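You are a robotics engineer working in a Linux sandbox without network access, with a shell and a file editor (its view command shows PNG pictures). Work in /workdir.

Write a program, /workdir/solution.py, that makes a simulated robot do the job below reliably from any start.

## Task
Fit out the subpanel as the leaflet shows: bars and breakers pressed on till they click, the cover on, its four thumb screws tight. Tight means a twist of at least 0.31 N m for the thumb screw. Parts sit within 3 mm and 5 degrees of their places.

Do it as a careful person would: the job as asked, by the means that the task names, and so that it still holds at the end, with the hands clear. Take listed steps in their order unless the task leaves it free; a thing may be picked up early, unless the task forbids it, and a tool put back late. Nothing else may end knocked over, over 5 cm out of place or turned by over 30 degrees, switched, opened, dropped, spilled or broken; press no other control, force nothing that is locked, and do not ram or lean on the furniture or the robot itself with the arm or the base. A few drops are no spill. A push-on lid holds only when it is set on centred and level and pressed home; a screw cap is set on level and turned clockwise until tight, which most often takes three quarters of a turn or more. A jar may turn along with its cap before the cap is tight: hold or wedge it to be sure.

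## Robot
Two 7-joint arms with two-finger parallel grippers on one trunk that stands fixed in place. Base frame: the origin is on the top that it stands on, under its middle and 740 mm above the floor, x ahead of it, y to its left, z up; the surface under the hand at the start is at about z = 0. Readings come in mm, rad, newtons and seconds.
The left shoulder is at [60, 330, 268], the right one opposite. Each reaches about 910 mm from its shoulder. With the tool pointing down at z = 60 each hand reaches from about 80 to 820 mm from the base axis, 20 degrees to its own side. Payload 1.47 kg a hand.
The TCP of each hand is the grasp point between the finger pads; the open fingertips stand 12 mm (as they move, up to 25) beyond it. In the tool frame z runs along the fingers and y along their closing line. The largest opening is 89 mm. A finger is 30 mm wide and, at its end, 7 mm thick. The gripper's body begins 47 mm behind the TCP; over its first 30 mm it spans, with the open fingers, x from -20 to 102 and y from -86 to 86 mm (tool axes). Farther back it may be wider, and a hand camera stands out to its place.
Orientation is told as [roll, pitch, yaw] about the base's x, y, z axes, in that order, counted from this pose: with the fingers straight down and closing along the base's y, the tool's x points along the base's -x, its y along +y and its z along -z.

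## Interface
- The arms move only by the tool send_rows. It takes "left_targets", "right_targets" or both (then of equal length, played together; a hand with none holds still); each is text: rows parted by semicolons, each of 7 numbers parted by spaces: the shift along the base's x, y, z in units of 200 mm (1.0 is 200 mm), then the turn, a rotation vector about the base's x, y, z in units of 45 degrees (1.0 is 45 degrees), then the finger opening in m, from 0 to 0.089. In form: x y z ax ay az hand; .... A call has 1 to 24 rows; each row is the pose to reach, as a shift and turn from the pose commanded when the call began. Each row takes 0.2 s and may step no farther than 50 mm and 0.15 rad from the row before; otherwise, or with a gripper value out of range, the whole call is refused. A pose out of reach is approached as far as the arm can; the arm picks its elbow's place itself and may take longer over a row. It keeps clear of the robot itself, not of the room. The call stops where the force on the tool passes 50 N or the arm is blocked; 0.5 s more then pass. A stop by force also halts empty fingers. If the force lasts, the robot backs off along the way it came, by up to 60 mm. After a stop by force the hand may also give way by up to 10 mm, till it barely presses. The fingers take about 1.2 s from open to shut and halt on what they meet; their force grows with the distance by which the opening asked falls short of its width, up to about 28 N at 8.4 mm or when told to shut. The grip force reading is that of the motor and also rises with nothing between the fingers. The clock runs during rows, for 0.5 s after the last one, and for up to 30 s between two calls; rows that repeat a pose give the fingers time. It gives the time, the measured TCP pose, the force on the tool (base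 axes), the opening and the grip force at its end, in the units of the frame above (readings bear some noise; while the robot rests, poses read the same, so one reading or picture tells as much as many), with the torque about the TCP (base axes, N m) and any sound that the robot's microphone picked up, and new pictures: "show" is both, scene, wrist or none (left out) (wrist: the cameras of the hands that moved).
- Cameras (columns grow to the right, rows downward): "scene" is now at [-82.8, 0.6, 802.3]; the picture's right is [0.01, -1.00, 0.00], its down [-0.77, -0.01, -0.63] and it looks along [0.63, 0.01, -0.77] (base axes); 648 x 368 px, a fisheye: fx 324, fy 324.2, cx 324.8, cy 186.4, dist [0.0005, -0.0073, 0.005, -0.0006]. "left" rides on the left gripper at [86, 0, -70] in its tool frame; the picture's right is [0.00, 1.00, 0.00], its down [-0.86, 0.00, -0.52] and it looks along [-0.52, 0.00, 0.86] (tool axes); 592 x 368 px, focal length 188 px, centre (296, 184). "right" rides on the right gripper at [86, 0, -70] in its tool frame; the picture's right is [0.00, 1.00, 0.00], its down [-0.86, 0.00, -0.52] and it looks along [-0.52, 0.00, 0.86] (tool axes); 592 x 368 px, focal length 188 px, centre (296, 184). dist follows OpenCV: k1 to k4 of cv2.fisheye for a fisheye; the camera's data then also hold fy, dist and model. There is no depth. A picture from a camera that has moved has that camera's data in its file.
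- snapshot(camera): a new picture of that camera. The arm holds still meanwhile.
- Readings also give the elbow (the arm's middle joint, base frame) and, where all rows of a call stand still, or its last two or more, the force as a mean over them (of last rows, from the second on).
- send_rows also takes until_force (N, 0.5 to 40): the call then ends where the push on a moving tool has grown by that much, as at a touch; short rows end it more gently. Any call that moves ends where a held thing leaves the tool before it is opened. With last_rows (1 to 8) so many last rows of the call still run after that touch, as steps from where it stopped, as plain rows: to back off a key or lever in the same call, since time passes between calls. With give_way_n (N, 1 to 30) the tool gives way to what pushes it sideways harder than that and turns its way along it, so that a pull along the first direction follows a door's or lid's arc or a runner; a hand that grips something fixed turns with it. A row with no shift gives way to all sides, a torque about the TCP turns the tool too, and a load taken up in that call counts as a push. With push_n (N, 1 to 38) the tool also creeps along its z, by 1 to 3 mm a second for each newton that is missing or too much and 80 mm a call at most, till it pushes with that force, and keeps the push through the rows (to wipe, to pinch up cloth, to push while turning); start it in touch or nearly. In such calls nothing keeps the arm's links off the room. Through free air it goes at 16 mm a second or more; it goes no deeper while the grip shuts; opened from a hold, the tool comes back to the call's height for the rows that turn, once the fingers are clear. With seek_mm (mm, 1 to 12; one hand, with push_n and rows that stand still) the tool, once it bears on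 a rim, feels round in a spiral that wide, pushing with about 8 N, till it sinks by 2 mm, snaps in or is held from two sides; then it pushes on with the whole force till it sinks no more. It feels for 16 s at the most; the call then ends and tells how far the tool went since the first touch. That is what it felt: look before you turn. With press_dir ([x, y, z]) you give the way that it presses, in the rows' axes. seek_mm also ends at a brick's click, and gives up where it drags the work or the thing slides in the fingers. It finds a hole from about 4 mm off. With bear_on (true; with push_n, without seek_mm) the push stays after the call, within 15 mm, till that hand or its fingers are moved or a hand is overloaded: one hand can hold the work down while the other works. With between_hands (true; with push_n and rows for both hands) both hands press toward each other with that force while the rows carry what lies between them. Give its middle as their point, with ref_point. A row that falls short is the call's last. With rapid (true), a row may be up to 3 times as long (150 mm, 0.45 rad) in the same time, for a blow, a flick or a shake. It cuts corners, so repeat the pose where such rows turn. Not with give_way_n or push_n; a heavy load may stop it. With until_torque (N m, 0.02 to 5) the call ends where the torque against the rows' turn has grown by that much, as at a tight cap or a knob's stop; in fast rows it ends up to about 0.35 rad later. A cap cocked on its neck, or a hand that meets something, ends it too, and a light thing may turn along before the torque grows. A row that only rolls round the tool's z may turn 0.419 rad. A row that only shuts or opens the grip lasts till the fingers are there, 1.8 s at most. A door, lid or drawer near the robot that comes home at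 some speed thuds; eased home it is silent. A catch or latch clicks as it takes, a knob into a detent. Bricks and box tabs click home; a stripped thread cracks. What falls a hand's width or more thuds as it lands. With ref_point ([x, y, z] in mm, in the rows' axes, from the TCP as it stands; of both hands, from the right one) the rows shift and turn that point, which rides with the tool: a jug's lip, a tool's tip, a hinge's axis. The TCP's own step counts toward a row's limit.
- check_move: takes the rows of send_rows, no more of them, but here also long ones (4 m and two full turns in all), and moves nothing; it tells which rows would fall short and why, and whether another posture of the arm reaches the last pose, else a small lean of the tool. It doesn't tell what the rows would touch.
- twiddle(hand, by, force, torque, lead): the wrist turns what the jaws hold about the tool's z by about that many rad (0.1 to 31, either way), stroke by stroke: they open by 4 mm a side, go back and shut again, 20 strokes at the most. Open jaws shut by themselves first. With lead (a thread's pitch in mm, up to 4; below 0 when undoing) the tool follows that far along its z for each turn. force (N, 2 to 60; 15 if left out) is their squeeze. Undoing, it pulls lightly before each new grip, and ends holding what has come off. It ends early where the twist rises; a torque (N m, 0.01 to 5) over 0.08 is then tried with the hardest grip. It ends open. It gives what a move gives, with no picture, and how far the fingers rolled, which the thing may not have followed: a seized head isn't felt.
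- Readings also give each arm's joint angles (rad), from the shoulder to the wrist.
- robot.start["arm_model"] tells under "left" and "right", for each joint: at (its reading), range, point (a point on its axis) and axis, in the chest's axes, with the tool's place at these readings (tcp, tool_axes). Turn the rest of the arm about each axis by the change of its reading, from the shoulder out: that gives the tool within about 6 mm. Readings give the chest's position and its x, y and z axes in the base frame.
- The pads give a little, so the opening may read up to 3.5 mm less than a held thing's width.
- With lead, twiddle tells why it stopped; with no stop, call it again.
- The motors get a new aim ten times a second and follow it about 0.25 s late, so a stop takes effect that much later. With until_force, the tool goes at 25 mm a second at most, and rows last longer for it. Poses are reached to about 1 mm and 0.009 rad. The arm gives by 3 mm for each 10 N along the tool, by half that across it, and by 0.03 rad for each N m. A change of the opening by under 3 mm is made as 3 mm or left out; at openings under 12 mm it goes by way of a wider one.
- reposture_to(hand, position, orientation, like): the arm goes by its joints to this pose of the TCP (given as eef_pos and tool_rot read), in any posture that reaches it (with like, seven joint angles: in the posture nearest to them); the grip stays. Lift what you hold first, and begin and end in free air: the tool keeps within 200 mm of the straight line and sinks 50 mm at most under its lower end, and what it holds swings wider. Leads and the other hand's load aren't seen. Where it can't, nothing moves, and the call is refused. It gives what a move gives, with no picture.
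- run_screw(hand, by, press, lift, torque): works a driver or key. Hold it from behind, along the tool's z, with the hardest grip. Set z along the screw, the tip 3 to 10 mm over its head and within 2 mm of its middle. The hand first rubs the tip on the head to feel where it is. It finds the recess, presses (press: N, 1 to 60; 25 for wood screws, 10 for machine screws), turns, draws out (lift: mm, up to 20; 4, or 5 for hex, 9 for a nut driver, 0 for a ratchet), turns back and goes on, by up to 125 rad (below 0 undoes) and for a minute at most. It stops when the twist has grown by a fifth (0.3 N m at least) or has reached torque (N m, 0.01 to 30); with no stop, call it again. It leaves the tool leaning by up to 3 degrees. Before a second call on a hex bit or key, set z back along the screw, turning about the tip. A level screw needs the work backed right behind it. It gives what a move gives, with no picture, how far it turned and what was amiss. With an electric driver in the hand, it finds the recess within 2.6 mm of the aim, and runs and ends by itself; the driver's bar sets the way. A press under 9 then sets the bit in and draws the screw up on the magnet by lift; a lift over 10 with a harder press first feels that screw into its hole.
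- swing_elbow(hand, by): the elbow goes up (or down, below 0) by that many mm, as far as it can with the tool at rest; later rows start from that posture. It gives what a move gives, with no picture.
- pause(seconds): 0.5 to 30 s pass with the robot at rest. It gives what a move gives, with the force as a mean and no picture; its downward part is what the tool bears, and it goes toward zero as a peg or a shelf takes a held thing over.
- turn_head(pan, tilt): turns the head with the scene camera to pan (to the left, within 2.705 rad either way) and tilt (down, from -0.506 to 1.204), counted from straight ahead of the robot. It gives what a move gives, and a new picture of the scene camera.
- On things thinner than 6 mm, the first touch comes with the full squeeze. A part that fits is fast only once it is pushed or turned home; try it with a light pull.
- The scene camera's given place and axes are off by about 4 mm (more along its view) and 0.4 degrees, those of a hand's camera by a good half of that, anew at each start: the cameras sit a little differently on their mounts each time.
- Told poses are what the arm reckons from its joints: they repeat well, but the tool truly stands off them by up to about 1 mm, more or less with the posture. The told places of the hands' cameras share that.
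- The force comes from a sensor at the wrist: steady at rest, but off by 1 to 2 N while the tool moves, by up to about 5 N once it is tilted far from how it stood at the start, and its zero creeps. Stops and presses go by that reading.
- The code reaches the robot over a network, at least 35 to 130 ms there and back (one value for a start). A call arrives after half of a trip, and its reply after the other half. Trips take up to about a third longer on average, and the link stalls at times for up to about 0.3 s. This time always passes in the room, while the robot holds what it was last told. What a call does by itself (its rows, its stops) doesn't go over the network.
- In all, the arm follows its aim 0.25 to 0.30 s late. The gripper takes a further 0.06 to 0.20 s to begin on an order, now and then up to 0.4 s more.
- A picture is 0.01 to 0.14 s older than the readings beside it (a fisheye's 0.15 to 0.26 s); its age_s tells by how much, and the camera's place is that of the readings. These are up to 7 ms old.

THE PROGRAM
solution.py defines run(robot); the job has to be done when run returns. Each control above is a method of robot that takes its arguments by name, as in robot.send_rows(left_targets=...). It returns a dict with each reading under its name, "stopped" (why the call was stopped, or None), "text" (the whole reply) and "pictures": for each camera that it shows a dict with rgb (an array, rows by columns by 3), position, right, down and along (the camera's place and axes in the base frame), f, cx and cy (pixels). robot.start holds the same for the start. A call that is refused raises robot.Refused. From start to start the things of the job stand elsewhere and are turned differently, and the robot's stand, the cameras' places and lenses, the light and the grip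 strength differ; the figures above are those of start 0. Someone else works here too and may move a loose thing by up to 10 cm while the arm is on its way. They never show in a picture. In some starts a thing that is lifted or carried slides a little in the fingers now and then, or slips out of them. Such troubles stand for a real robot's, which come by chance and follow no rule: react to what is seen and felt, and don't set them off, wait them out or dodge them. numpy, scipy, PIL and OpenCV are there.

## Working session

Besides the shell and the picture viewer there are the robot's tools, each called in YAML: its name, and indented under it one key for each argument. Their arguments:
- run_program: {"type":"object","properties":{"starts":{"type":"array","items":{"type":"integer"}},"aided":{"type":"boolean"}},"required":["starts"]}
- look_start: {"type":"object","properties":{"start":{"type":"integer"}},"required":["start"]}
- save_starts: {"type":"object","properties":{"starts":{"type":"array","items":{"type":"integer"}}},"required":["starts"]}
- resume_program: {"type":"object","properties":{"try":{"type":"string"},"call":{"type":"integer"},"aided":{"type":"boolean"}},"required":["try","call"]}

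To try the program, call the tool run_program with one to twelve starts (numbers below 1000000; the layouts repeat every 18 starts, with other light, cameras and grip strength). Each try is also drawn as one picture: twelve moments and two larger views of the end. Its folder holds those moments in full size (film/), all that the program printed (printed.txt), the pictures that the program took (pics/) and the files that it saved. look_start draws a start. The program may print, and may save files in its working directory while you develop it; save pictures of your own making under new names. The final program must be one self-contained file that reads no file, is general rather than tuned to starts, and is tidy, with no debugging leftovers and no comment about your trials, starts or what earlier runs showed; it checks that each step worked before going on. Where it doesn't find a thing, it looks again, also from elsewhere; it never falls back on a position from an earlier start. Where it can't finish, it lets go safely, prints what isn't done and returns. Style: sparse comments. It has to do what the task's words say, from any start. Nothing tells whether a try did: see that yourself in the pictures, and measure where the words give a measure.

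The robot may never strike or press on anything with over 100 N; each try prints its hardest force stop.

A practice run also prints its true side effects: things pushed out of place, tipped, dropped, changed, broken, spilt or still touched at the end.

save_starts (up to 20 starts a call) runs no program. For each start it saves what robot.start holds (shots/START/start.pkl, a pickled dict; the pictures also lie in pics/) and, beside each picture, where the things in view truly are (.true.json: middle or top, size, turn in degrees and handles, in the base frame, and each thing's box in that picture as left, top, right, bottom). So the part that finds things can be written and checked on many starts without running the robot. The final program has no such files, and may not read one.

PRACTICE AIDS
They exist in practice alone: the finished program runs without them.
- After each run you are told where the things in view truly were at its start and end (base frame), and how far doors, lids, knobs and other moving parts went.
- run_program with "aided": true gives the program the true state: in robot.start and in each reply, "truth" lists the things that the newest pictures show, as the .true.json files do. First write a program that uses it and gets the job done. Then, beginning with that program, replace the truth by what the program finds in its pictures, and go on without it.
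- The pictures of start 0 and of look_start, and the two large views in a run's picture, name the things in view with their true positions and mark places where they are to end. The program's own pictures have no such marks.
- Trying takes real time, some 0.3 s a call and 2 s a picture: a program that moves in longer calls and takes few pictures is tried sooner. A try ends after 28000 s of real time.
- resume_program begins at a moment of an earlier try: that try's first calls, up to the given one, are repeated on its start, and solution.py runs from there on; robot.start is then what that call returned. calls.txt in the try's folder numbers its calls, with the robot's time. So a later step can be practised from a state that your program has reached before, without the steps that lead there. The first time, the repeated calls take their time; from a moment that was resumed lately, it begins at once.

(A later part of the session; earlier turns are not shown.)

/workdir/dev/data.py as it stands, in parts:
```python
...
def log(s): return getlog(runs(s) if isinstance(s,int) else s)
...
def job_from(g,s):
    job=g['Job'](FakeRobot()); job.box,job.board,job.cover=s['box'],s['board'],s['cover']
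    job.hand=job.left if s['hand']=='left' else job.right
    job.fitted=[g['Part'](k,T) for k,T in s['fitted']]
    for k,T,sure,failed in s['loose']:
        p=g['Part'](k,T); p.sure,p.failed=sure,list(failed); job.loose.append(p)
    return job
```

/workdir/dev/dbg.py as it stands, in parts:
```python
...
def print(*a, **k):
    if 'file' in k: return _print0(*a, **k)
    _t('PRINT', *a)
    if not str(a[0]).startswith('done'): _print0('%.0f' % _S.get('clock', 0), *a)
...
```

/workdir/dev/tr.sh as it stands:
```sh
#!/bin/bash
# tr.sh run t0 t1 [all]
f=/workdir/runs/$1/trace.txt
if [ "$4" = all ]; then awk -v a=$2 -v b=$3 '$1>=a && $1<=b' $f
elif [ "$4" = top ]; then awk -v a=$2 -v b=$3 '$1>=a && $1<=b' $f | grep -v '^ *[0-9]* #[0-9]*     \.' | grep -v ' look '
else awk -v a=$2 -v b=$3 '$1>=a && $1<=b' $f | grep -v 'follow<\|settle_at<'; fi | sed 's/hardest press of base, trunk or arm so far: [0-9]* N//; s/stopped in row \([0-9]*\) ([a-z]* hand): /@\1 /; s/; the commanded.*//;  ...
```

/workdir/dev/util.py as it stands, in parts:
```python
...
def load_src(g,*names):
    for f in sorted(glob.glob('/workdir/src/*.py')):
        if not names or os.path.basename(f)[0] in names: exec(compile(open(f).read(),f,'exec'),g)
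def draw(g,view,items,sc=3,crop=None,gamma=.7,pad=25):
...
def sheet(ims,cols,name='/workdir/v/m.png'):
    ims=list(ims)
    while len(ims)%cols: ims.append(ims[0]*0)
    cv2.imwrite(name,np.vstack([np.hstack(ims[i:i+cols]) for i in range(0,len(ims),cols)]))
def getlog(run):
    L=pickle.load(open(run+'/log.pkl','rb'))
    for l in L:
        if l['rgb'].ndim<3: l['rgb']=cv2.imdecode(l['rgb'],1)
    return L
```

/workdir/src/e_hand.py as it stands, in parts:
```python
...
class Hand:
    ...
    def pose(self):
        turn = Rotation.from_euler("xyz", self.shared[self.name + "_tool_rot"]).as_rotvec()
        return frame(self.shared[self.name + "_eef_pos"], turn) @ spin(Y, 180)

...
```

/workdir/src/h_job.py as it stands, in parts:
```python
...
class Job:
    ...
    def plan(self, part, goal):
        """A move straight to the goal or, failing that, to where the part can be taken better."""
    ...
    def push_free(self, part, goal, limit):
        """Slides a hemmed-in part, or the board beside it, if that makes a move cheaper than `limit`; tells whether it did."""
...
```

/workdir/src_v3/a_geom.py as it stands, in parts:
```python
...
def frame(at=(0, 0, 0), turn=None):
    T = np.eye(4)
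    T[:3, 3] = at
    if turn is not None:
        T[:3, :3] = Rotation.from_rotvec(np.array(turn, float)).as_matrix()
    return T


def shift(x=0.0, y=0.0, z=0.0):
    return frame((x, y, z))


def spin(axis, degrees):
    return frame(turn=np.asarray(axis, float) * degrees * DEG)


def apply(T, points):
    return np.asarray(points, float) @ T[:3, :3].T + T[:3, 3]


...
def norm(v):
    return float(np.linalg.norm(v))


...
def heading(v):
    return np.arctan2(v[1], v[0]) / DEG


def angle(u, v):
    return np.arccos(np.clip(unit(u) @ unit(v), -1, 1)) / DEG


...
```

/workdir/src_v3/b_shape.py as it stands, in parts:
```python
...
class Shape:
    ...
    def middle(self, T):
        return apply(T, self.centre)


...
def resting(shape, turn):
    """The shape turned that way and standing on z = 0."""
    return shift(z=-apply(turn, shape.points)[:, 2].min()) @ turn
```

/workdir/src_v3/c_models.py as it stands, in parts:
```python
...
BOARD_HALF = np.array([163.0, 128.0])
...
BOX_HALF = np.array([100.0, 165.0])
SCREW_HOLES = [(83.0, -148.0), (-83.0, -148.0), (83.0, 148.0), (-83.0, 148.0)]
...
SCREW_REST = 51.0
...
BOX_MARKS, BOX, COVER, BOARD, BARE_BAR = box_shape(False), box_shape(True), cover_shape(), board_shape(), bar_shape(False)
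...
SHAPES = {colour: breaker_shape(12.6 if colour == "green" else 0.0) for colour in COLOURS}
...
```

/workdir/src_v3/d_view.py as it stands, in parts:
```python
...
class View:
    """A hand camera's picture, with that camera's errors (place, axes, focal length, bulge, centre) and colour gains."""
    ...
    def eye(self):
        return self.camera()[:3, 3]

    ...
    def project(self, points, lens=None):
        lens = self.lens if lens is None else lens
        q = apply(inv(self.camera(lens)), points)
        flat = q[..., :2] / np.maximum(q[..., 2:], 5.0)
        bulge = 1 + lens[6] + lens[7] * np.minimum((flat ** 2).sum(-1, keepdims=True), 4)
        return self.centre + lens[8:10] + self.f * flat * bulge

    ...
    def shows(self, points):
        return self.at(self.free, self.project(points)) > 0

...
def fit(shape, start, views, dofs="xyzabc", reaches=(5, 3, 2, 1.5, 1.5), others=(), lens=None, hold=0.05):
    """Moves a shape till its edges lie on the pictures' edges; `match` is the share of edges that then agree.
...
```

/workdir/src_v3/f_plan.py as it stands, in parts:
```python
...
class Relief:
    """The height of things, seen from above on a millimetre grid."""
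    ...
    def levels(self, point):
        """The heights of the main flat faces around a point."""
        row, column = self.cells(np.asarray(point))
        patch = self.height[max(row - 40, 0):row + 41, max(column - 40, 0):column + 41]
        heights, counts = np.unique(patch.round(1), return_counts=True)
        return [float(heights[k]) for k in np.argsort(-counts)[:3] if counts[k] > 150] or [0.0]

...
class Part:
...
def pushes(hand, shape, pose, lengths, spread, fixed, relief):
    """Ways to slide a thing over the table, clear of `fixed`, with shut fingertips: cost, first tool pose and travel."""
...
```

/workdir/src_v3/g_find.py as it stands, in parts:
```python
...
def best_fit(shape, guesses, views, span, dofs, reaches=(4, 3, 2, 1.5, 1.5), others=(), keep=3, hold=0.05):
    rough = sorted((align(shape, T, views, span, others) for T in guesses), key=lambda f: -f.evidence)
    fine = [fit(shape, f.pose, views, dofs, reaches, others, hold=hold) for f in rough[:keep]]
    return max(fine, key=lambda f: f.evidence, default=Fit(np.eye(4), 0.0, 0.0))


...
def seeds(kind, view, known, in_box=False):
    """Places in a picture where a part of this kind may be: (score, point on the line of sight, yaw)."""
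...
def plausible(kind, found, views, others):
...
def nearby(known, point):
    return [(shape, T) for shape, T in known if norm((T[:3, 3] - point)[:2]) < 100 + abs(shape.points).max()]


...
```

```bash
cd /workdir && dev/tr.sh 035_start178 1975 2140 top | cut -c1-210 | head -30; echo; dev/tr.sh 035_start170 1630 1700 all | cut -c1-220 | head -50
```

```text
1977 #816 found screw 2 [('0.62', '[474.1 223.6 30.1] tilt 90 yaw 90.8')] cpu 0
1977 #816 INSPECT screw [473.5 238.1 30.3] -> [474.1 223.6 30.1] tilt 90 yaw 90.8 cpu 0
1977 #816 PLAN screw [474.1 223.6 30.1] tilt 90 yaw 90.8 -> [413.6 28.1 51 ] tilt 0 yaw -105.1 left cost 76 w 25 op 37 rel 35 g [-16.7 0 36.8] leans 52 37 cpu 1.6
1987 #821 fit pick d [ 0.8 -2.2 0 ] turn [0 0 0] m 0.58
2005 #829 in_hand d [0.1 0 0.1] turn [0 0 0] m 0.61
2005 #829 fit track_box d [ 0.3 -0.6 0 ] turn [0 0 0.1] m 0.81
2020 #839 fit tighten d [1 0.3 0 ] turn [0 0 0] m 0.11
2034 #847 fit track_box d [0 0.2 0 ] turn [ 0 0 -0.1] m 0.84
2034 #847 PRINT screw: it does not turn down tight; trying again
2034 #847 LET GO
2035 #849 fit track_box d [ 0 0 0] turn [ 0 0 0] m 0.84
2040 #853 found screw 2 [('0.54', '[457.1 117.3 6.7] tilt 0 yaw 0.3')] cpu 2
2052 #857 found screw 4 [('0.72', '[450.2 132 17.2] tilt 55 yaw -59.4')] cpu 1
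2060 #861 found screw 2 [('0.69', '[450.6 131.6 17.3] tilt 55 yaw -60.2')] cpu 0
2060 #861 INSPECT screw [413.7 27.7 65.1] -> [450.6 131.6 17.3] tilt 55 yaw -60.2 cpu 3
2072 #869 SURVEY cpu 1 board [512.7 198.1 0 ] tilt 0 yaw -1.0
2072 #869 screw [450.6 131.6 17.3] tilt 55 yaw -60.2
2072 #869 PLAN screw [450.6 131.6 17.3] tilt 55 yaw -60.2 -> [413.7 27.7 51 ] tilt 0 yaw -150.0 right cost 28 w 25 op 37 rel 35 g [-13.2 0.9 40 ] leans 40 15 cpu 1.9
2082 #874 fit pick d [-0.8 -1.2 0 ] turn [0 0 0] m 0.70
2100 #883 in_hand d [0 0 0] turn [ 0 0 0] m 0.59
2100 #883 fit track_box d [-0.2 -1.4 0 ] turn [0 0 0] m 0.71
2116 #893 fit tighten d [1 2.7 0 ] turn [0 0 0] m 0.76

1631 #672  l swing<travel<view_from<close_views [566.7 291.1 129.5] ln [ 0 0] yaw 90 F [0.6 1.4 1.6] op 88.5 J [ 20 14 -17 117 5 50 -89]
1631 #673 look 91 l view_from<close_views<inspect<refind
1633 #674  l swing<travel<view_from<close_views [476.1 297.8 130.3] ln [ 0 0] yaw 30 F [0.8 1.6 1.6] op 88.5 J [ 21 -2 -17 137 -1 45 -145]
1633 #675 look 92 l view_from<close_views<inspect<refind
1633 #675 found screw 4 [('0.60', '[566.2 291.4 6.7] tilt 0 yaw -3.3')] cpu 0
1633 #675 INSPECT screw [566.4 290.9 20.8] -> [566.2 291.4 6.7] tilt 0 yaw -3.3 cpu 1
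1633 #675 PLAN screw [566.2 291.4 6.7] tilt 0 yaw -3.3 -> [416.3 28.4 51 ] tilt 0 yaw -150.2 left cost 1 w 25 op 37 rel 35 g [0 0 39.8] leans 0 0 cpu 0.9
1640 #676  l swing<travel<pick<bring_nearer [566.7 291.8 128.9] ln [0 0] yaw -78 F [0.3 1 1.7] op 88.5 J [ 26 15 -23 116 8 50 100]
1642 #677  l grip<travel<pick<bring_nearer [566.6 291.8 128.8] ln [0 0] yaw -78 F [0.5 1.3 1.7] op 37.2 J [ 26 15 -23 116 8 50 100]
1644 #678  l ease_to<travel<pick<bring_nearer [566.2 291.4 90.7] ln [0 0] yaw -78 F [0.5 1.4 1.6] op 37.2 J [ 25 19 -22 118 10 45 99]
1644 #679 look 93 l pick<bring_nearer
1644 #679 fit pick d [0.1 0.3 0 ] turn [ 0 0 0] m 0.71
1645 #680  l swing<pick<bring_nearer [566.2 291.5 88.8] ln [0 0] yaw -78 F [0.6 1.2 1.6] op 37.2 J [ 25 19 -21 118 10 44 99]
1650 #681  l ease_to<pick<bring_nearer [566.3 291.3 46.4] ln [0 0] yaw -78 F [0.6 1.3 1.8] op 37.2 J [ 24 24 -20 119 13 39 97]
1651 #682  l grip<pick<bring_nearer [566.3 291.3 46.5] ln [0 0] yaw -78 F [0.5 1.3 1.9] op 24.5 J [ 24 24 -20 119 13 39 97]
1654 #683  l ease_to<draw_out<lift<bring_nearer [566.3 291.4 60.8] ln [0 0] yaw -78 F [0.9 1.4 1.5] op 24.5 J [ 24 23 -20 119 12 41 98]
1656 #684  l rise<lift<bring_nearer [566.2 291.9 143.7] ln [0 0] yaw -78 F [0.8 1.5 1.4] op 24.5 J [ 26 14 -23 116 7 52 101]
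1658 #685  l swing<travel<put<bring_nearer [495.5 119.6 143.6] ln [ 0 0] yaw -164 F [-0.2 -0.6 1.5] T [-60 20 10] op 0.0 stopped (left hand): the held thing left the tool
1658 #685 PRINT screw: it slipped out of the fingers; trying again
1658 #685 LET GO
1659 #686  l swing<travel<view_from<close_views [495.6 119.9 129.3] ln [ 0 0] yaw -150 F [0.6 1.4 1.9] op 0.0 J [ 47 11 -22 122 5 48 52]
1661 #687  l grip<travel<view_from<close_views [495.6 120 130.3] ln [ 0 0] yaw -150 F [0.7 1.3 1.8] op 88.8 J [ 47 10 -22 122 5 48 52]
1661 #688 look 94 l view_from<close_views<inspect<refind
1664 #689  l swing<travel<view_from<close_views [495.7 119.8 130 ] ln [ 0 0] yaw 120 F [0.5 1.4 1.6] op 88.8 J [ 43 10 -18 122 4 48 -37]
1664 #690 look 95 l view_from<close_views<inspect<refind
1664 #690 found screw 2 [] cpu 2
1670 #691  l swing<travel<view_from<close_views [495.9 120 130.1] ln [0 0] yaw -60 F [0.6 1 1.8] op 88.8 J [ 47 10 -22 122 6 48 142]
1670 #692 look 96 l view_from<close_views<inspect<refind
1676 #693  l swing<travel<view_from<close_views [495.8 119.7 129.8] ln [0 0] yaw 30 F [0.7 1.2 1.5] op 88.8 J [ 43 10 -18 122 4 48 -127]
1676 #694 look 97 l view_from<close_views<inspect<refind
1676 #694 found screw 4 [] cpu 4
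1676 #694 INSPECT screw [495.9 119.8 31.8] -> None cpu 6
1684 #695  l swing<travel<view_from<survey [416.3 200.8 199.5] ln [ 0 0] yaw -180 F [0.8 1.2 1.5] op 88.8 J [ 41 -17 -20 138 -7 58 25]
1684 #696 look 98 l view_from<survey<refind<locate
1686 #697  l swing<travel<view_from<survey [557 331 190.1] ln [0 0] yaw 180 F [0.8 1.2 1.6] op 88.8 J [ 22 8 -23 114 3 59 -3]
1686 #698 look 99 l view_from<survey<refind<locate
1688 #699  l swing<travel<view_from<survey [556.6 92.5 190.8] ln [0 0] yaw -180 F [1 1.5 1.5] op 88.8 J [ 43 18 -20 101 7 62 21]
1688 #700 look 100 l view_from<survey<refind<locate
1691 #701  l swing<travel<view_from<survey [586.8 140.3 190.4] ln [ 0 0] yaw 90 F [1 1.5 1.4] op 88.8 J [ 36 20 -18 99 7 63 -75]
1691 #702 look 101 l view_from<survey<refind<locate
1691 #702 found screw 4 [] cpu 4
1691 #702 SURVEY cpu 4 board [476.2 200.6 0 ] tilt 0 yaw 0.1
1691 #702 HUNT screw
1698 #703  l swing<travel<view_from<hunt [468.1 210.3 210.4] ln [0 0] yaw 180 F [0.3 1.4 1.6] op 88.8 J [ 39 -8 -22 128 -4 59 19]
1698 #704 look 102 l view_from<hunt<refind<locate
```

```bash
cd /workdir && cat dev/util.py | head -60; cat dev/data.py | head -40; dev/tr.sh 035_start170 1700 3203 top | grep -E "INSPECT|HUNT" | cut -c1-110 | head -40
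```

```text
import pickle,sys,glob,os
import numpy as np,cv2
np.set_printoptions(precision=2,suppress=True,linewidth=170)
def load_src(g,*names):
    for f in sorted(glob.glob('/workdir/src/*.py')):
        if not names or os.path.basename(f)[0] in names: exec(compile(open(f).read(),f,'exec'),g)
def draw(g,view,items,sc=3,crop=None,gamma=.7,pad=25):
    im=cv2.resize(view.rgb[...,::-1],None,fx=sc,fy=sc,interpolation=cv2.INTER_CUBIC);im=(255*(im/255.)**gamma).astype(np.uint8)
    allp=[]
    for k,(sh,T) in enumerate(items):
        idx=sh.seen(g['apply'](g['inv'](T),view.eye));P=g['apply'](T,sh.rows[idx,:3]);uv=view.project(P);ok=view.shows(P)
        for p,o in zip(uv,ok):
            if o: cv2.circle(im,tuple(int(v) for v in ((p+.5)*sc-.5)*8),int(7 if sc<4 else 11),[(0,255,255),(255,0,255),(255,255,0),(0,255,0)][k%4],-1,cv2.LINE_AA,3)
        allp.append(uv)
    if crop:
        c=view.project(items[0][1][:3,3]) if len(crop)==2 else crop[2:]
        w,h=crop[:2];x=int(np.clip(c[0]-w/2,0,592-w));y=int(np.clip(c[1]-h/2,0,368-h))
        im=im[int(y*sc):int(y*sc)+int(h*sc),int(x*sc):int(x*sc)+int(w*sc)]
    return im
def sheet(ims,cols,name='/workdir/v/m.png'):
    ims=list(ims)
    while len(ims)%cols: ims.append(ims[0]*0)
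    cv2.imwrite(name,np.vstack([np.hstack(ims[i:i+cols]) for i in range(0,len(ims),cols)]))
def getlog(run):
    L=pickle.load(open(run+'/log.pkl','rb'))
    for l in L:
        if l['rgb'].ndim<3: l['rgb']=cv2.imdecode(l['rgb'],1)
    return L
import sys; sys.path.insert(0,'/workdir/dev')
from util import *
def runs(s): return f'/workdir/runs/00{8 if s in (0,1,2,3,4,5,6,8) else 9}_start{s}'
BOXY={0:-120,1:-120,2:-120,3:-20,4:-20,5:-120,6:-120,7:-70,8:-120,9:-20,10:-120,11:-20,12:-20,13:80,14:-70,15:-120,16:-120,17:-70}
def log(s): return getlog(runs(s) if isinstance(s,int) else s)
def views(g,L,own=False):
    lens={'left':np.zeros(10),'right':np.zeros(10)}
    gain={'left':np.ones(3),'right':np.ones(3)}
    return [g['View'](l,l['tool'],l['opening'],l['lens'] if own else lens[l['cam']],l['gain'] if own else gain[l['cam']]) for l in L]
class FakeRobot:
    Refused=Exception
    def __init__(s): s.start={h+k:v for h in ('left','right') for k,v in (('_eef_pos',[400,0,300]),('_tool_rot',[0,0,0]))}
def job_from(g,s):
    job=g['Job'](FakeRobot()); job.box,job.board,job.cover=s['box'],s['board'],s['cover']
    job.hand=job.left if s['hand']=='left' else job.right
    job.fitted=[g['Part'](k,T) for k,T in s['fitted']]
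    for k,T,sure,failed in s['loose']:
        p=g['Part'](k,T); p.sure,p.failed=sure,list(failed); job.loose.append(p)
    return job
1714 #712 INSPECT screw [523.1 62.1 22 ] -> None cpu 5
1732 #720 INSPECT screw [457.1 62.1 22 ] -> None cpu 5
1751 #730 INSPECT screw [397 36.2 22 ] -> None cpu 5
1775 #740 INSPECT screw [588.2 58.4 22 ] -> None cpu 5
1790 #748 INSPECT screw [756.2 -39.6 22 ] -> None cpu 5
1813 #758 INSPECT screw [ 409.9 -182.4 22 ] -> None cpu 5
1835 #767 INSPECT screw [ 389.9 -298.4 22 ] -> None cpu 4
1859 #777 INSPECT screw [432.9 -77.7 22 ] -> None cpu 4
1875 #785 INSPECT screw [328.9 54.3 22 ] -> None cpu 6
1897 #795 INSPECT screw [ 589.3 -250.5 22 ] -> None cpu 5
1919 #803 INSPECT screw [ 553.3 -298.5 22 ] -> None cpu 5
1939 #813 INSPECT screw [ 446.7 -123.3 22 ] -> None cpu 4
1958 #821 INSPECT screw [ 558.7 -153.3 22 ] -> None cpu 5
1983 #834 INSPECT screw [ 395.5 -138.4 22 ] -> None cpu 5
2007 #845 INSPECT screw [588.5 -11.1 22 ] -> None cpu 5
2029 #856 INSPECT screw [747.6 130.3 22 ] -> None cpu 5
2054 #869 INSPECT screw [ 497.1 -304 22 ] -> None cpu 5
2073 #879 INSPECT screw [ 383.2 -958.7 22 ] -> None cpu 2
2088 #887 INSPECT screw [ 331.2 -956.7 22 ] -> None cpu 2
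2107 #899 HUNT screw
2131 #909 INSPECT screw [521.5 62 22 ] -> None cpu 6
2149 #917 INSPECT screw [463.5 62 22 ] -> None cpu 5
2170 #927 INSPECT screw [412.1 58.2 22 ] -> None cpu 5
2190 #937 INSPECT screw [593 58.1 22 ] -> None cpu 6
2227 #953 INSPECT screw [755 -39.9 22 ] -> None cpu 10
2256 #965 INSPECT screw [ 412.7 -182.9 22 ] -> None cpu 5
2276 #974 INSPECT screw [ 390.7 -298.9 22 ] -> None cpu 6
2300 #984 INSPECT screw [433 -76.8 22 ] -> None cpu 5
2319 #992 INSPECT screw [339 55.2 22 ] -> None cpu 6
2343 #1003 INSPECT screw [748.6 131.7 22 ] -> None cpu 4
2365 #1014 INSPECT screw [ 587 -250.8 22 ] -> None cpu 4
2384 #1022 INSPECT screw [ 553 -298.8 22 ] -> None cpu 6
2404 #1032 INSPECT screw [ 411.4 -117.2 22 ] -> None cpu 4
2427 #1044 INSPECT screw [589.4 0.9 22 ] -> None cpu 5
2448 #1056 INSPECT screw [ 499.4 -304.3 22 ] -> None cpu 5
2467 #1066 INSPECT screw [ 382 -959.8 22 ] -> None cpu 1
2482 #1074 INSPECT screw [ 330 -959.8 22 ] -> None cpu 2
2498 #1086 HUNT screw
2522 #1096 INSPECT screw [521.3 62.2 22 ] -> None cpu 5
2540 #1104 INSPECT screw [443.3 62.2 22 ] -> None cpu 5
```

```bash
cd /workdir && python3 - <<'E'
import sys; sys.path.insert(0,'dev')
from data import *
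load_src(globals())
L=pickle.load(open('runs/035_start170/log.pkl','rb'))
print(len(L), L[94].keys())
P=np.array([514,63,9.])
ims=[]
for i in range(94,160):
    l=L[i]; rgb=l['rgb'] if l['rgb'].ndim==3 else cv2.imdecode(l['rgb'],1)
    v=View(dict(l,rgb=rgb),l['tool'],l['opening'],l['lens'],l['gain'])
    if v.shows(P) and norm(v.eye-P)<330 and len(ims)<15:
        u=v.project(P); c=cv2.getRectSubPix(rgb,(100,80),tuple(map(float,u))); c=cv2.resize(c,None,fx=3,fy=3,interpolation=cv2.INTER_CUBIC)
        cv2.putText(c,'%d %s'%(i,v.eye.round().astype(int)),(4,16),0,.5,(255,255,0),1); ims.append(c)
while len(ims)%5: ims.append(ims[0]*0)
cv2.imwrite('v/m.png',np.vstack([np.hstack(ims[k:k+5]) for k in range(0,len(ims),5)])[...,::-1])
for i in (93,94,98,110): print([(t['centre'],t['tilt']) for t in L[i]['truth'] if 'screw' in t['name']])
E
```

```text
450 dict_keys(['position', 'right', 'down', 'along', 'f', 'cx', 'cy', 'age_s', 'rgb', 'tool', 'opening', 'cam', 'lens', 'gain', 'tag', 'truth', 'clock', 'call', 'joints'])
[([580.0, -268.0, 62.0], 0), ([414.0, -267.0, 62.0], 0), ([582.0, 28.0, 62.0], 0), ([565.0, 292.0, 21.0], 0)]
[([580.0, -268.0, 62.0], 0), ([414.0, -267.0, 62.0], 0), ([582.0, 28.0, 62.0], 0), ([514.0, 63.0, 9.0], 55)]
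[([580.0, -268.0, 62.0], 0), ([414.0, -267.0, 62.0], 0), ([582.0, 28.0, 62.0], 0), ([514.0, 63.0, 9.0], 55)]
[([580.0, -268.0, 62.0], 0), ([414.0, -267.0, 62.0], 0), ([582.0, 28.0, 62.0], 0), ([514.0, 63.0, 9.0], 55)]
```

View /workdir/v/m.png

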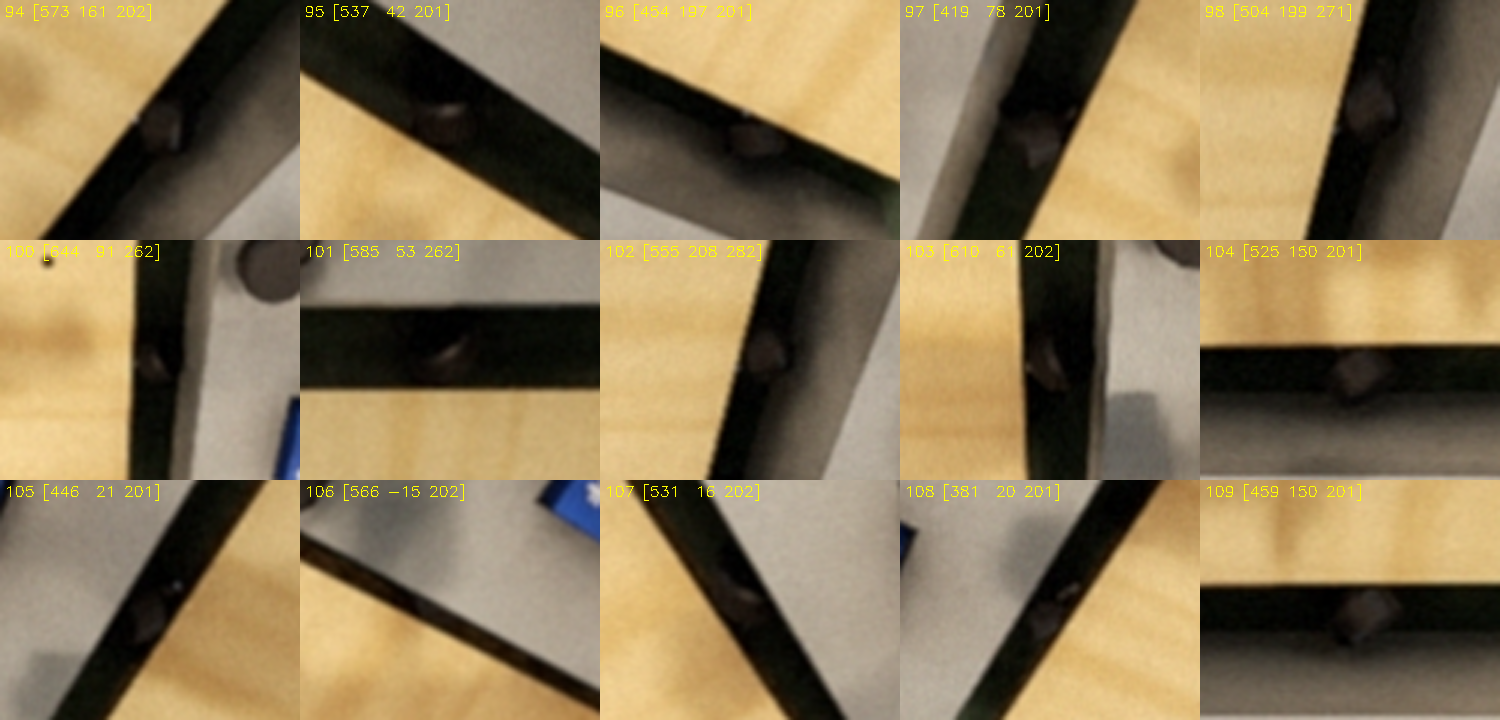

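```bash
cd /workdir && cat src/d_view.py
```

```text
# ---------------------------------------------------------------- pictures

LENS_DOUBT = np.array([3, 3, 5, 0.008, 0.008, 0.008, 0.012, 0.02, 1.5, 1.5])


class View:
    """A hand camera's picture, with that camera's errors (place, axes, focal length, bulge, centre) and colour gains."""

    def __init__(self, picture, tool, opening, lens, gain):
        self.rgb = np.ascontiguousarray(picture["rgb"])
        self.img = cv2.GaussianBlur(self.rgb.astype(np.float32), (0, 0), 0.6)
        self.vivid = (2 * self.img - self.img.mean(2, keepdims=True))
        self.told = axes(picture["position"], np.array(picture["down"], float), picture["along"])
        self.f = picture["f"]
        self.centre = np.array([picture["cx"], picture["cy"]]) - 0.5
        self.size = self.rgb.shape[:2]
        self.tool, self.opening, self.lens, self.gain = tool, opening, lens, gain
        self.free = self.beside_gripper()

    def camera(self, lens=None):
        lens = self.lens if lens is None else lens
        return self.told @ frame(lens[:3], lens[3:6])

    @property
    def eye(self):
        return self.camera()[:3, 3]

    def within(self, room):
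        """The same picture, with another frame as the room."""
        view = copy(self)
        view.told, view.tool = inv(room) @ self.told, inv(room) @ self.tool
        return view

    def project(self, points, lens=None):
        lens = self.lens if lens is None else lens
        q = apply(inv(self.camera(lens)), points)
        flat = q[..., :2] / np.maximum(q[..., 2:], 5.0)
        bulge = 1 + lens[6] + lens[7] * np.minimum((flat ** 2).sum(-1, keepdims=True), 4)
        return self.centre + lens[8:10] + self.f * flat * bulge

    def rays(self, pixels):
        seen = (np.asarray(pixels, float) - self.centre - self.lens[8:10]) / self.f
        flat = seen
        for _ in range(4):
            flat = seen / (1 + self.lens[6] + self.lens[7] * (flat ** 2).sum(-1, keepdims=True))
        return unit(np.concatenate([flat, np.ones_like(flat[..., :1])], -1) @ self.camera()[:3, :3].T)

    def on_level(self, pixels, z):
        rays = self.rays(pixels)
        return self.eye + rays * ((z - self.eye[2]) / np.minimum(rays[..., 2:], -0.05))

    def beside_gripper(self):
        free = np.ones(self.size, np.uint8)
        tip, half = tip_reach(self.opening), self.opening / 2
        pad = corners((-16, half - 1, tip - 60), (16, half + 6, tip + 1))
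        back = corners((-12, half, tip - 60), (12, half + 13, tip - 4))
        link = np.vstack([corners((-16, half, tip - 62), (16, half + 21, tip - 42)),
                          corners((-16, 10, -60), (16, 72 + half / 3, -46))])
        for part, side in itertools.product((pad, back, link), (1, -1)):
            outline = self.project(apply(self.tool, part * [1, side, 1]))
            cv2.fillConvexPoly(free, cv2.convexHull(np.round(outline).astype(np.int32)), 0)
        free[305:] = 0
        free[:2] = free[:, :2] = free[:, -2:] = 0
        return free

    def beside(self, known, in_box):
        """Where the picture shows none of these things; the box's floor is left open with `in_box`."""
        free = self.free.copy()
        for shape, T in known:
            for hull in shape.hulls if shape is not BOX else shape.hulls[1:] if in_box else [shape.points]:
                outline = self.project(apply(T, hull)).clip(-2000, 2000)
                cv2.fillConvexPoly(free, cv2.convexHull(np.round(outline).astype(np.int32)), 0)
        return free

    def at(self, image, pixels):
        p = np.asarray(pixels, np.float32)
        flat = p.reshape(-1, 2)
        rows = -(-len(flat) // 1000)
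        grid = np.resize(flat, (max(rows, 1), 1000, 2)) if len(flat) else np.zeros((1, 1, 2), np.float32)
        values = cv2.remap(image, grid, None, cv2.INTER_LINEAR, borderMode=cv2.BORDER_CONSTANT)
        return values.reshape((-1,) + image.shape[2:])[:len(flat)].reshape(p.shape[:-1] + image.shape[2:])

    def shows(self, points):
        return self.at(self.free, self.project(points)) > 0

    def colours(self, points):
        return self.at(self.img, self.project(points)) * self.gain

    def outline(self, shape, T, others):
        """The shape's edge points that show here: indices, pixels, directions, normals and the darker side."""
        index = shape.seen(apply(inv(T), self.eye))
        points = apply(T, shape.rows[index, :3])
        keep = self.shows(points)
        for other, place in others:
            back = inv(place)
            keep[keep] = ~other.hides(apply(back, self.eye), apply(back, points[keep]), -0.5)
        index, points = index[keep], points[keep]
        pixels, ahead, dark = self.project(points + 0.1 * np.array([0 * points, shape.rows[index, 3:6], shape.rows[index, 12:15]]) @ T[:3, :3].T)
        along = unit(ahead - pixels)
        normal = along[:, ::-1] * [1, -1]
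        return index, pixels, along, normal, ((dark - pixels) * normal).sum(1)

    @cached_property
    def bank(self):
        """Edge strength by direction: sixteen ways toward the darker side, then the same for either side."""
        root = 40 * np.sqrt(self.vivid.clip(-100) + 200)
        gx, gy = (cv2.Sobel(root, cv2.CV_32F, *order, scale=1 / 8) for order in ((1, 0), (0, 1)))
        xx, xy, yy, sx, sy = (a.mean(2) for a in (gx * gx, gx * gy, gy * gy, gx, gy))
        either, falling = [], []
        for a in np.arange(8) * np.pi / 8:
            c, s = np.float32([np.cos(a), np.sin(a)])
            power = (c * c * xx + 2 * c * s * xy + s * s * yy).clip(0)
            strength = ramp(np.sqrt(power), 2, 12) * (power / (xx + yy + 0.01)) ** 2
            either.append(strength - 0.7 * cv2.blur(strength, (9, 9)))
            falling.append(c * sx + s * sy < 0)
        signed = [np.where(down == way, e, np.minimum(e, 0)) for way in (True, False) for e, down in zip(either, falling)]
        return (np.array(signed + either + either) * 127).astype(np.int8)

    def edges(self, shape, T, reach, others=()):
        """Pairs the shape's edge points with the picture's edges: indices, pixels, normals, strengths."""
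        index, pixels, along, normal, darker = self.outline(shape, T, others)
        steps = np.arange(-np.ceil(reach) - 1, np.ceil(reach) + 1.1, 0.5)
        line = pixels[:, None] + steps[:, None] * normal[:, None]
        profile = sum(self.at(self.vivid, line + k * along[:, None]) for k in (-1, 0, 1)) / 3
        change = (profile[:, 2:] - profile[:, :-2]) / np.sqrt(0.5 + (profile[:, 2:] + profile[:, :-2]).mean(2, keepdims=True) / 400)
        strength = np.sqrt((change ** 2).mean(2))
        strength[change.sum(2) * darker[:, None] > 1e-6] *= 0.1
        a, b, c = strength[:, :-2], strength[:, 1:-1], strength[:, 2:]
        steps = steps[2:-2]
        merit = np.where((b >= a) & (b > c), b, 0) * np.exp(-0.5 * (steps / (0.7 * reach)) ** 2)
        k, n = merit.argmax(1), np.arange(len(index))
        a, b, c = a[n, k], b[n, k], c[n, k]
        offset = steps[k] + 0.25 * np.clip((a - c) / np.minimum(a - 2 * b + c, -1e-6), -1, 1)
        return index, pixels + offset[:, None] * normal, normal, np.where(merit[n, k] > 0, b, 0)


class Fit(NamedTuple):
    pose: np.ndarray
    match: float
    evidence: float
    count: float = 0.0


def align(shape, T, views, span, others=()):
    """Slides a shape over a level grid, `span` mm each way, to where most of its edges find an edge."""
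    grid = np.arange(-span, span + 0.1, max(1.5, span / 10))
    slides = np.array(list(itertools.product(grid, grid)))
    total, count = np.zeros(len(slides)), 1e-6
    for view in views:
        index, pixels, _, normal, darker = view.outline(shape, T, others)
        way = normal * np.where(darker < 0, -1, 1)[:, None]
        layer = np.round(np.arctan2(way[:, 1], way[:, 0]) * 8 / np.pi).astype(int) % 16 + 16 * (abs(darker) < 1e-6)
        points = apply(T, shape.rows[index, :3])
        moved = pixels + np.tensordot(slides, view.project(points + np.eye(2, 3)[:, None]) - pixels, 1)
        u, v = ((moved[..., k] + 0.5).astype(int).clip(0, view.size[1 - k] - 1) for k in (0, 1))
        total += view.bank[layer, v, u] @ shape.rows[index, 16] / 127
        count += shape.rows[index, 16].sum()
    return Fit(shift(*slides[total.argmax()]) @ T, total.max() / count, total.max() - 0.15 * count)


def free_pose(start, dofs):
    """Poses near `start`: shifts x, y, z along the room's axes and turns a, b, c about them, u, v, w about its own."""
    def pose(values):
        v = dict.fromkeys("xyzabcuvw", 0.0) | dict(zip(dofs, values))
        T = about(start, start[:3, 3], frame(turn=np.array([v["a"], v["b"], v["c"]]) / 40))
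        return shift(v["x"], v["y"], v["z"]) @ T @ frame(turn=np.array([v["u"], v["v"], v["w"]]) / 40)
    return pose


def fit(shape, start, views, dofs="xyzabc", reaches=(5, 3, 2, 1.5, 1.5), others=(), lens=None, hold=0.05):
    """Moves a shape till its edges lie on the pictures' edges; `match` is the share of edges that then agree.

    With `lens`, the camera's errors are solved for as well, in place."""
    pose = free_pose(start, dofs)
    n = len(dofs)
    x = np.zeros(n) if lens is None else np.concatenate([np.zeros(n), lens / LENS_DOUBT])
    stiffness = np.concatenate([np.ones(n) * hold, np.full(len(x) - n, 3.0)])

    def misses(x, pairs):
        T = pose(x[:n])
        errors = None if lens is None else x[n:] * LENS_DOUBT
        return np.concatenate([((view.project(apply(T, shape.rows[index, :3]), errors) - pixels) * normal).sum(1)
                               for view, (index, pixels, normal, _) in zip(views, pairs)])

    for reach in reaches:
        pairs = [view.edges(shape, pose(x[:n]), reach, others) for view in views]
        strength = np.concatenate([pair[3] for pair in pairs])
        if len(strength) < 8:
            return Fit(start, 0.0, 0.0)
        weight = np.concatenate([shape.rows[pair[0], 16] for pair in pairs])
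        trust = weight * np.clip((strength - 2) / 12, 0, 1)
        r = misses(x, pairs)
        if len(x):
            J = np.column_stack([(misses(x + d, pairs) - r) / 0.01 for d in 0.01 * np.eye(len(x))])
            dx = np.zeros(len(x))
            for scale in (0.6, 0.4, 0.3):
                w = trust / (1 + ((r + J @ dx) / (scale * reach)) ** 2) ** 2
                dx = -np.linalg.solve(J.T @ (J * w[:, None]) + np.diag(stiffness), J.T @ (w * r) + stiffness * x)
            x, r = x + dx, r + J @ dx
        if lens is not None:
            lens[:] = x[n:] * LENS_DOUBT
    match = float((trust * np.exp(-0.5 * (r / 0.7) ** 2)).sum() / weight.sum())
    return Fit(pose(x[:n]), match, (match - 0.4) * weight.sum(), weight.sum())
```

```bash
cd /workdir && cat > dev/q2.py <<'E'
import sys; sys.path.insert(0,'/workdir/dev')
from data import *
load_src(globals())
L=getlog('runs/035_start170'); S=pickle.load(open('runs/035_start170/states.pkl','rb'))
job=job_from(globals(),S[-1]); job.loose=[]
V=lambda i:View(L[i],L[i]['tool'],L[i]['opening'],L[i]['lens'],L[i]['gain'])
known=job.known(); print(job.box[:3,3],job.board[:3,3],BOX_HALF,BOARD_HALF)
views=[V(i) for i in (103,104,105,106)]
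P=np.array([514,63,9.]); levels=Relief(known).levels
print(levels(P),[ (round(s,2),p.round()) for v in views for s,p,_ in seeds('screw',v,known,True) if norm(p-P)<40])
sh=SHAPES['screw']; others=nearby(known,P); R=[]
for yaw in range(0,360,30):
    T=resting(sh,spin(Z,yaw)@spin(Y,55)); T=frame((P-sh.middle(T))*[1,1,0])@T
    f=best_fit(sh,[T],views,6,'xyzc',others=others); R.append(f); print(yaw,sh.middle(f.pose).round(1),'%.0f m %.2f n %.0f'%(heading(f.pose[:3,2]),f.match,f.count),plausible('screw',f,views,others))
b=max(R,key=lambda f:f.match)
sheet([draw(globals(),v,[(sh,b.pose)],7,(50,44),.45) for v in views+[V(i) for i in (94,95,97,98)]],4)
E
python3 dev/q2.py
```

```text
[ 498.63 -120.     -0.  ] [476.25 201.02   0.  ] [100. 165.] [163. 128.]
[17.700000762939453, 0.0, 57.900001525878906] [(0.7, array([524.,  55.,  22.])), (0.54, array([521.,  56.,  22.])), (0.48, array([499.,  30.,  22.])), (0.78, array([516.,  61.,  22.])), (0.51, array([492.,  61.,  22.]))]
0 [506.9  60.5  10.3] -3 m 0.25 n 221 True
30 [514.   56.5  10.3] 32 m 0.25 n 219 True
60 [510.3  60.5  10. ] 60 m 0.22 n 206 True
90 [516.   65.5   6.8] 90 m 0.25 n 173 False
120 [519.5  67.3  10.5] 119 m 0.20 n 205 False
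150 [515.4  56.7  10.2] 150 m 0.22 n 235 True
180 [518.8  60.5  10.5] -177 m 0.24 n 233 True
210 [517.1  65.2  12.3] -148 m 0.19 n 235 True
240 [514.6  64.2  10.3] -121 m 0.20 n 218 True
270 [507.9  64.9  10.1] -89 m 0.20 n 212 True
300 [516.1  63.7  10.4] -58 m 0.28 n 222 True
330 [516.3  64.3   9.3] -30 m 0.20 n 215 True
```

View /workdir/v/m.png

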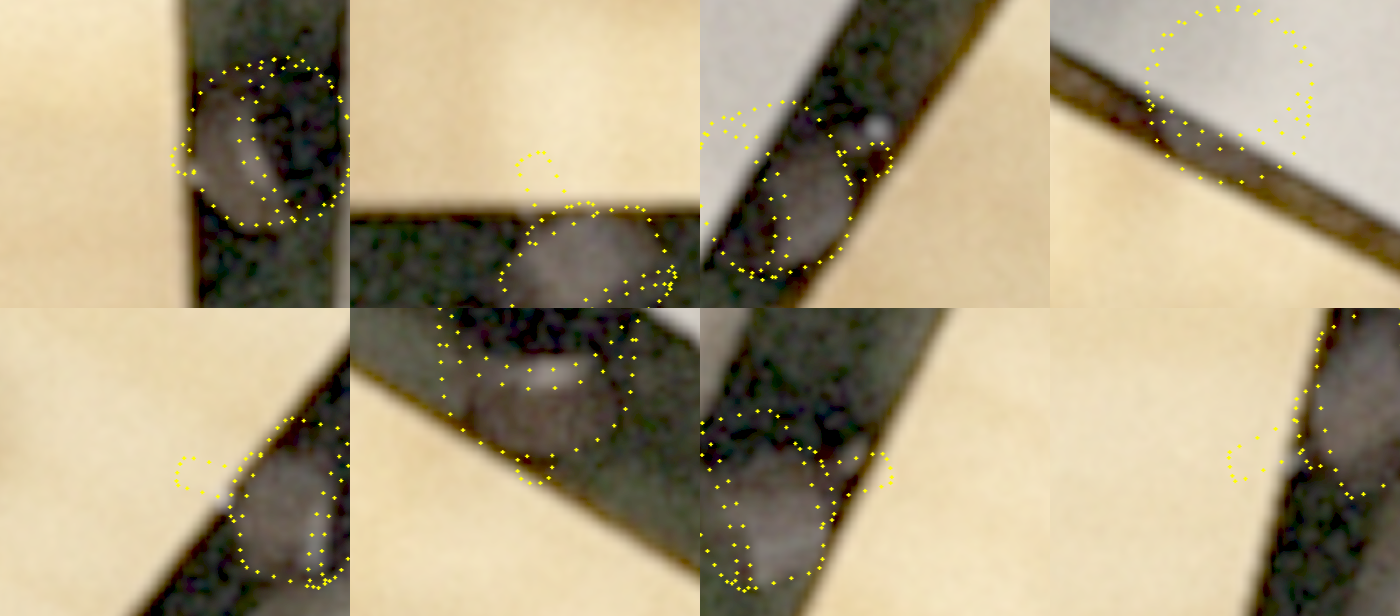

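```bash
cd /workdir && cat >> dev/q2.py <<'E'
rng=np.random.default_rng(0)
for name,views in (('103-106',views),('94-97',[V(i) for i in (94,95,96,97)])):
  R=[]
  for k in range(150):
    T=resting(sh,spin(Z,rng.uniform(-100,-20))@spin(Y,55)); T=frame((P-sh.middle(T))*[1,1,0]+rng.normal(0,2,3)*[1,1,0])@T
    R.append(fit(sh,T,views,'xyzabc',(3,2,1.5,1.5),others))
  for f in sorted(R,key=lambda f:-f.match)[:3]: print(name,sh.middle(f.pose).round(1),'%.0f tilt %.0f m %.2f n %.0f'%(heading(f.pose[:3,2]),angle(f.pose[:3,2],Z),f.match,f.count),[round(fit(sh,f.pose,[v],'',(1.5,),others).match,2) for v in views])
P=pickle.load(open('v/parts_true.pkl','rb'))
for s,(box,board,_) in P.items():
    c=apply(board,[(163,-128,0),(-163,-128,0)]); ys=np.interp([398,598],c[::-1,0],c[::-1,1])-box[1,3]-165; print(s,ys.round(),end='; ')
E
python3 dev/q2.py | tail -7; grep -n "SCREW\b\|def make_screw\|screw" src/c_models.py | head
```

```text
103-106 [514.6  62.6   9.1] -50 tilt 57 m 0.33 n 224 [0.31, 0.34, 0.3, 0.34]
103-106 [514.6  62.6   9. ] -50 tilt 57 m 0.33 n 224 [0.32, 0.36, 0.31, 0.31]
103-106 [514.4  62.6   9.1] -52 tilt 57 m 0.32 n 226 [0.33, 0.36, 0.27, 0.3]
94-97 [515.7  63.1   9.4] -56 tilt 55 m 0.29 n 260 [0.38, 0.19, 0.37, 0.25]
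94-97 [516.   63.4   9.5] -59 tilt 55 m 0.29 n 258 [0.36, 0.21, 0.39, 0.23]
94-97 [515.6  63.3   9.5] -57 tilt 55 m 0.29 n 272 [0.37, 0.19, 0.37, 0.24]
0 [36. 36.]; 1 [23. 32.]; 2 [18. 42.]; 3 [20. 27.]; 4 [32. 32.]; 5 [32. 32.]; 6 [28. 61.]; 7 [37. 67.]; 8 [28. 29.]; 9 [33. 33.]; 10 [32. 31.]; 11 [31. 31.]; 12 [23. 23.]; 13 [25. 61.]; 14 [30. 31.]; 15 [24. 20.]; 16 [32. 22.]; 17 [35. 27.]; 92:def screw_shape():
138:SHAPES |= {metal: bar_shape() for metal in BAR_PLACES} | {"screw": screw_shape()}
```

```bash
cd /workdir && cat > dev/q3.py <<'E'
import sys,time; sys.path.insert(0,'/workdir/dev')
from data import *
load_src(globals())
S=pickle.load(open('runs/035_start170/states.pkl','rb'))
job=job_from(globals(),S[-1]); sh=SHAPES['screw']
goal=job.box@shift(*SCREW_HOLES[3],SCREW_REST)
class Stop(Exception): pass
def fake(self,T,opening=None):
    f=sys._getframe(1).f_locals; print('   push',self.name,T[:3,3].round(),'lean %.0f'%angle(T[:3,2],-Z),'way',f['way'].round(),'board' if f['part'] not in f['parts'] else 'part','limit %.0f'%f['limit']); raise Stop
Hand.travel=fake; Job.use=lambda s,h:h
for x,yaw,tilt in ((514.6,-50,55),(450,0,55),(560,180,55),(500,0,180),(420,100,55)):
    T=resting(sh,spin(Z,yaw)@spin(Y,tilt)); T=frame((np.array([x,61 if tilt<90 else 59,0])-sh.middle(T))*[1,1,0])@T
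    part=Part('screw',T); job.loose=[part]; t=time.time()
    m=job.plan(part,goal); print(x,yaw,tilt,'plan',m and round(m.cost))
    try: print('   pushed',job.push_free(part,goal,m.cost if m else np.inf))
    except Stop: pass
beside=Relief([t for t in job.known() if t[0] is not BOARD])
for c,T,way in pushes(job.left,BOARD,job.board,(20,),8,Relief([(BOX,job.box)]),beside): print(round(c),T[:3,3].round(),way.round())
E
python3 dev/q3.py; sed -n 92,103p src/c_models.py
```

```text
514.6 -50 55 plan None
   pushed False
450 0 55 plan None
   pushed False
560 180 55 plan None
   pushed False
500 0 180 plan 213
   pushed False
420 100 55 plan None
   pushed False
11 [476. 347.  30.] [  0. -20.   0.]
13 [657. 201.  30.] [-20.  -0.   0.]
def screw_shape():
    s = Shape(2.5)
    s.rod(0, 0, 12.55, 15.7, 26.8, sides=24)
    s.rod(0, 0, 11.0, 26.8, 28.2, sides=24, edges="top")
    s.rod(0, 0, 5.8, 11, 15.7, edges="side foot")
    s.rod(0, 0, 2.5, 0, 11, sides=10, edges="side foot")
    return s


def cover_shape():
    s = Shape(6)
    for low, high in (((-100, -165), (-23, 165)), ((23, -165), (100, 165)), ((-23, -165), (23, -128)), ((-23, 128), (23, 165))):
```

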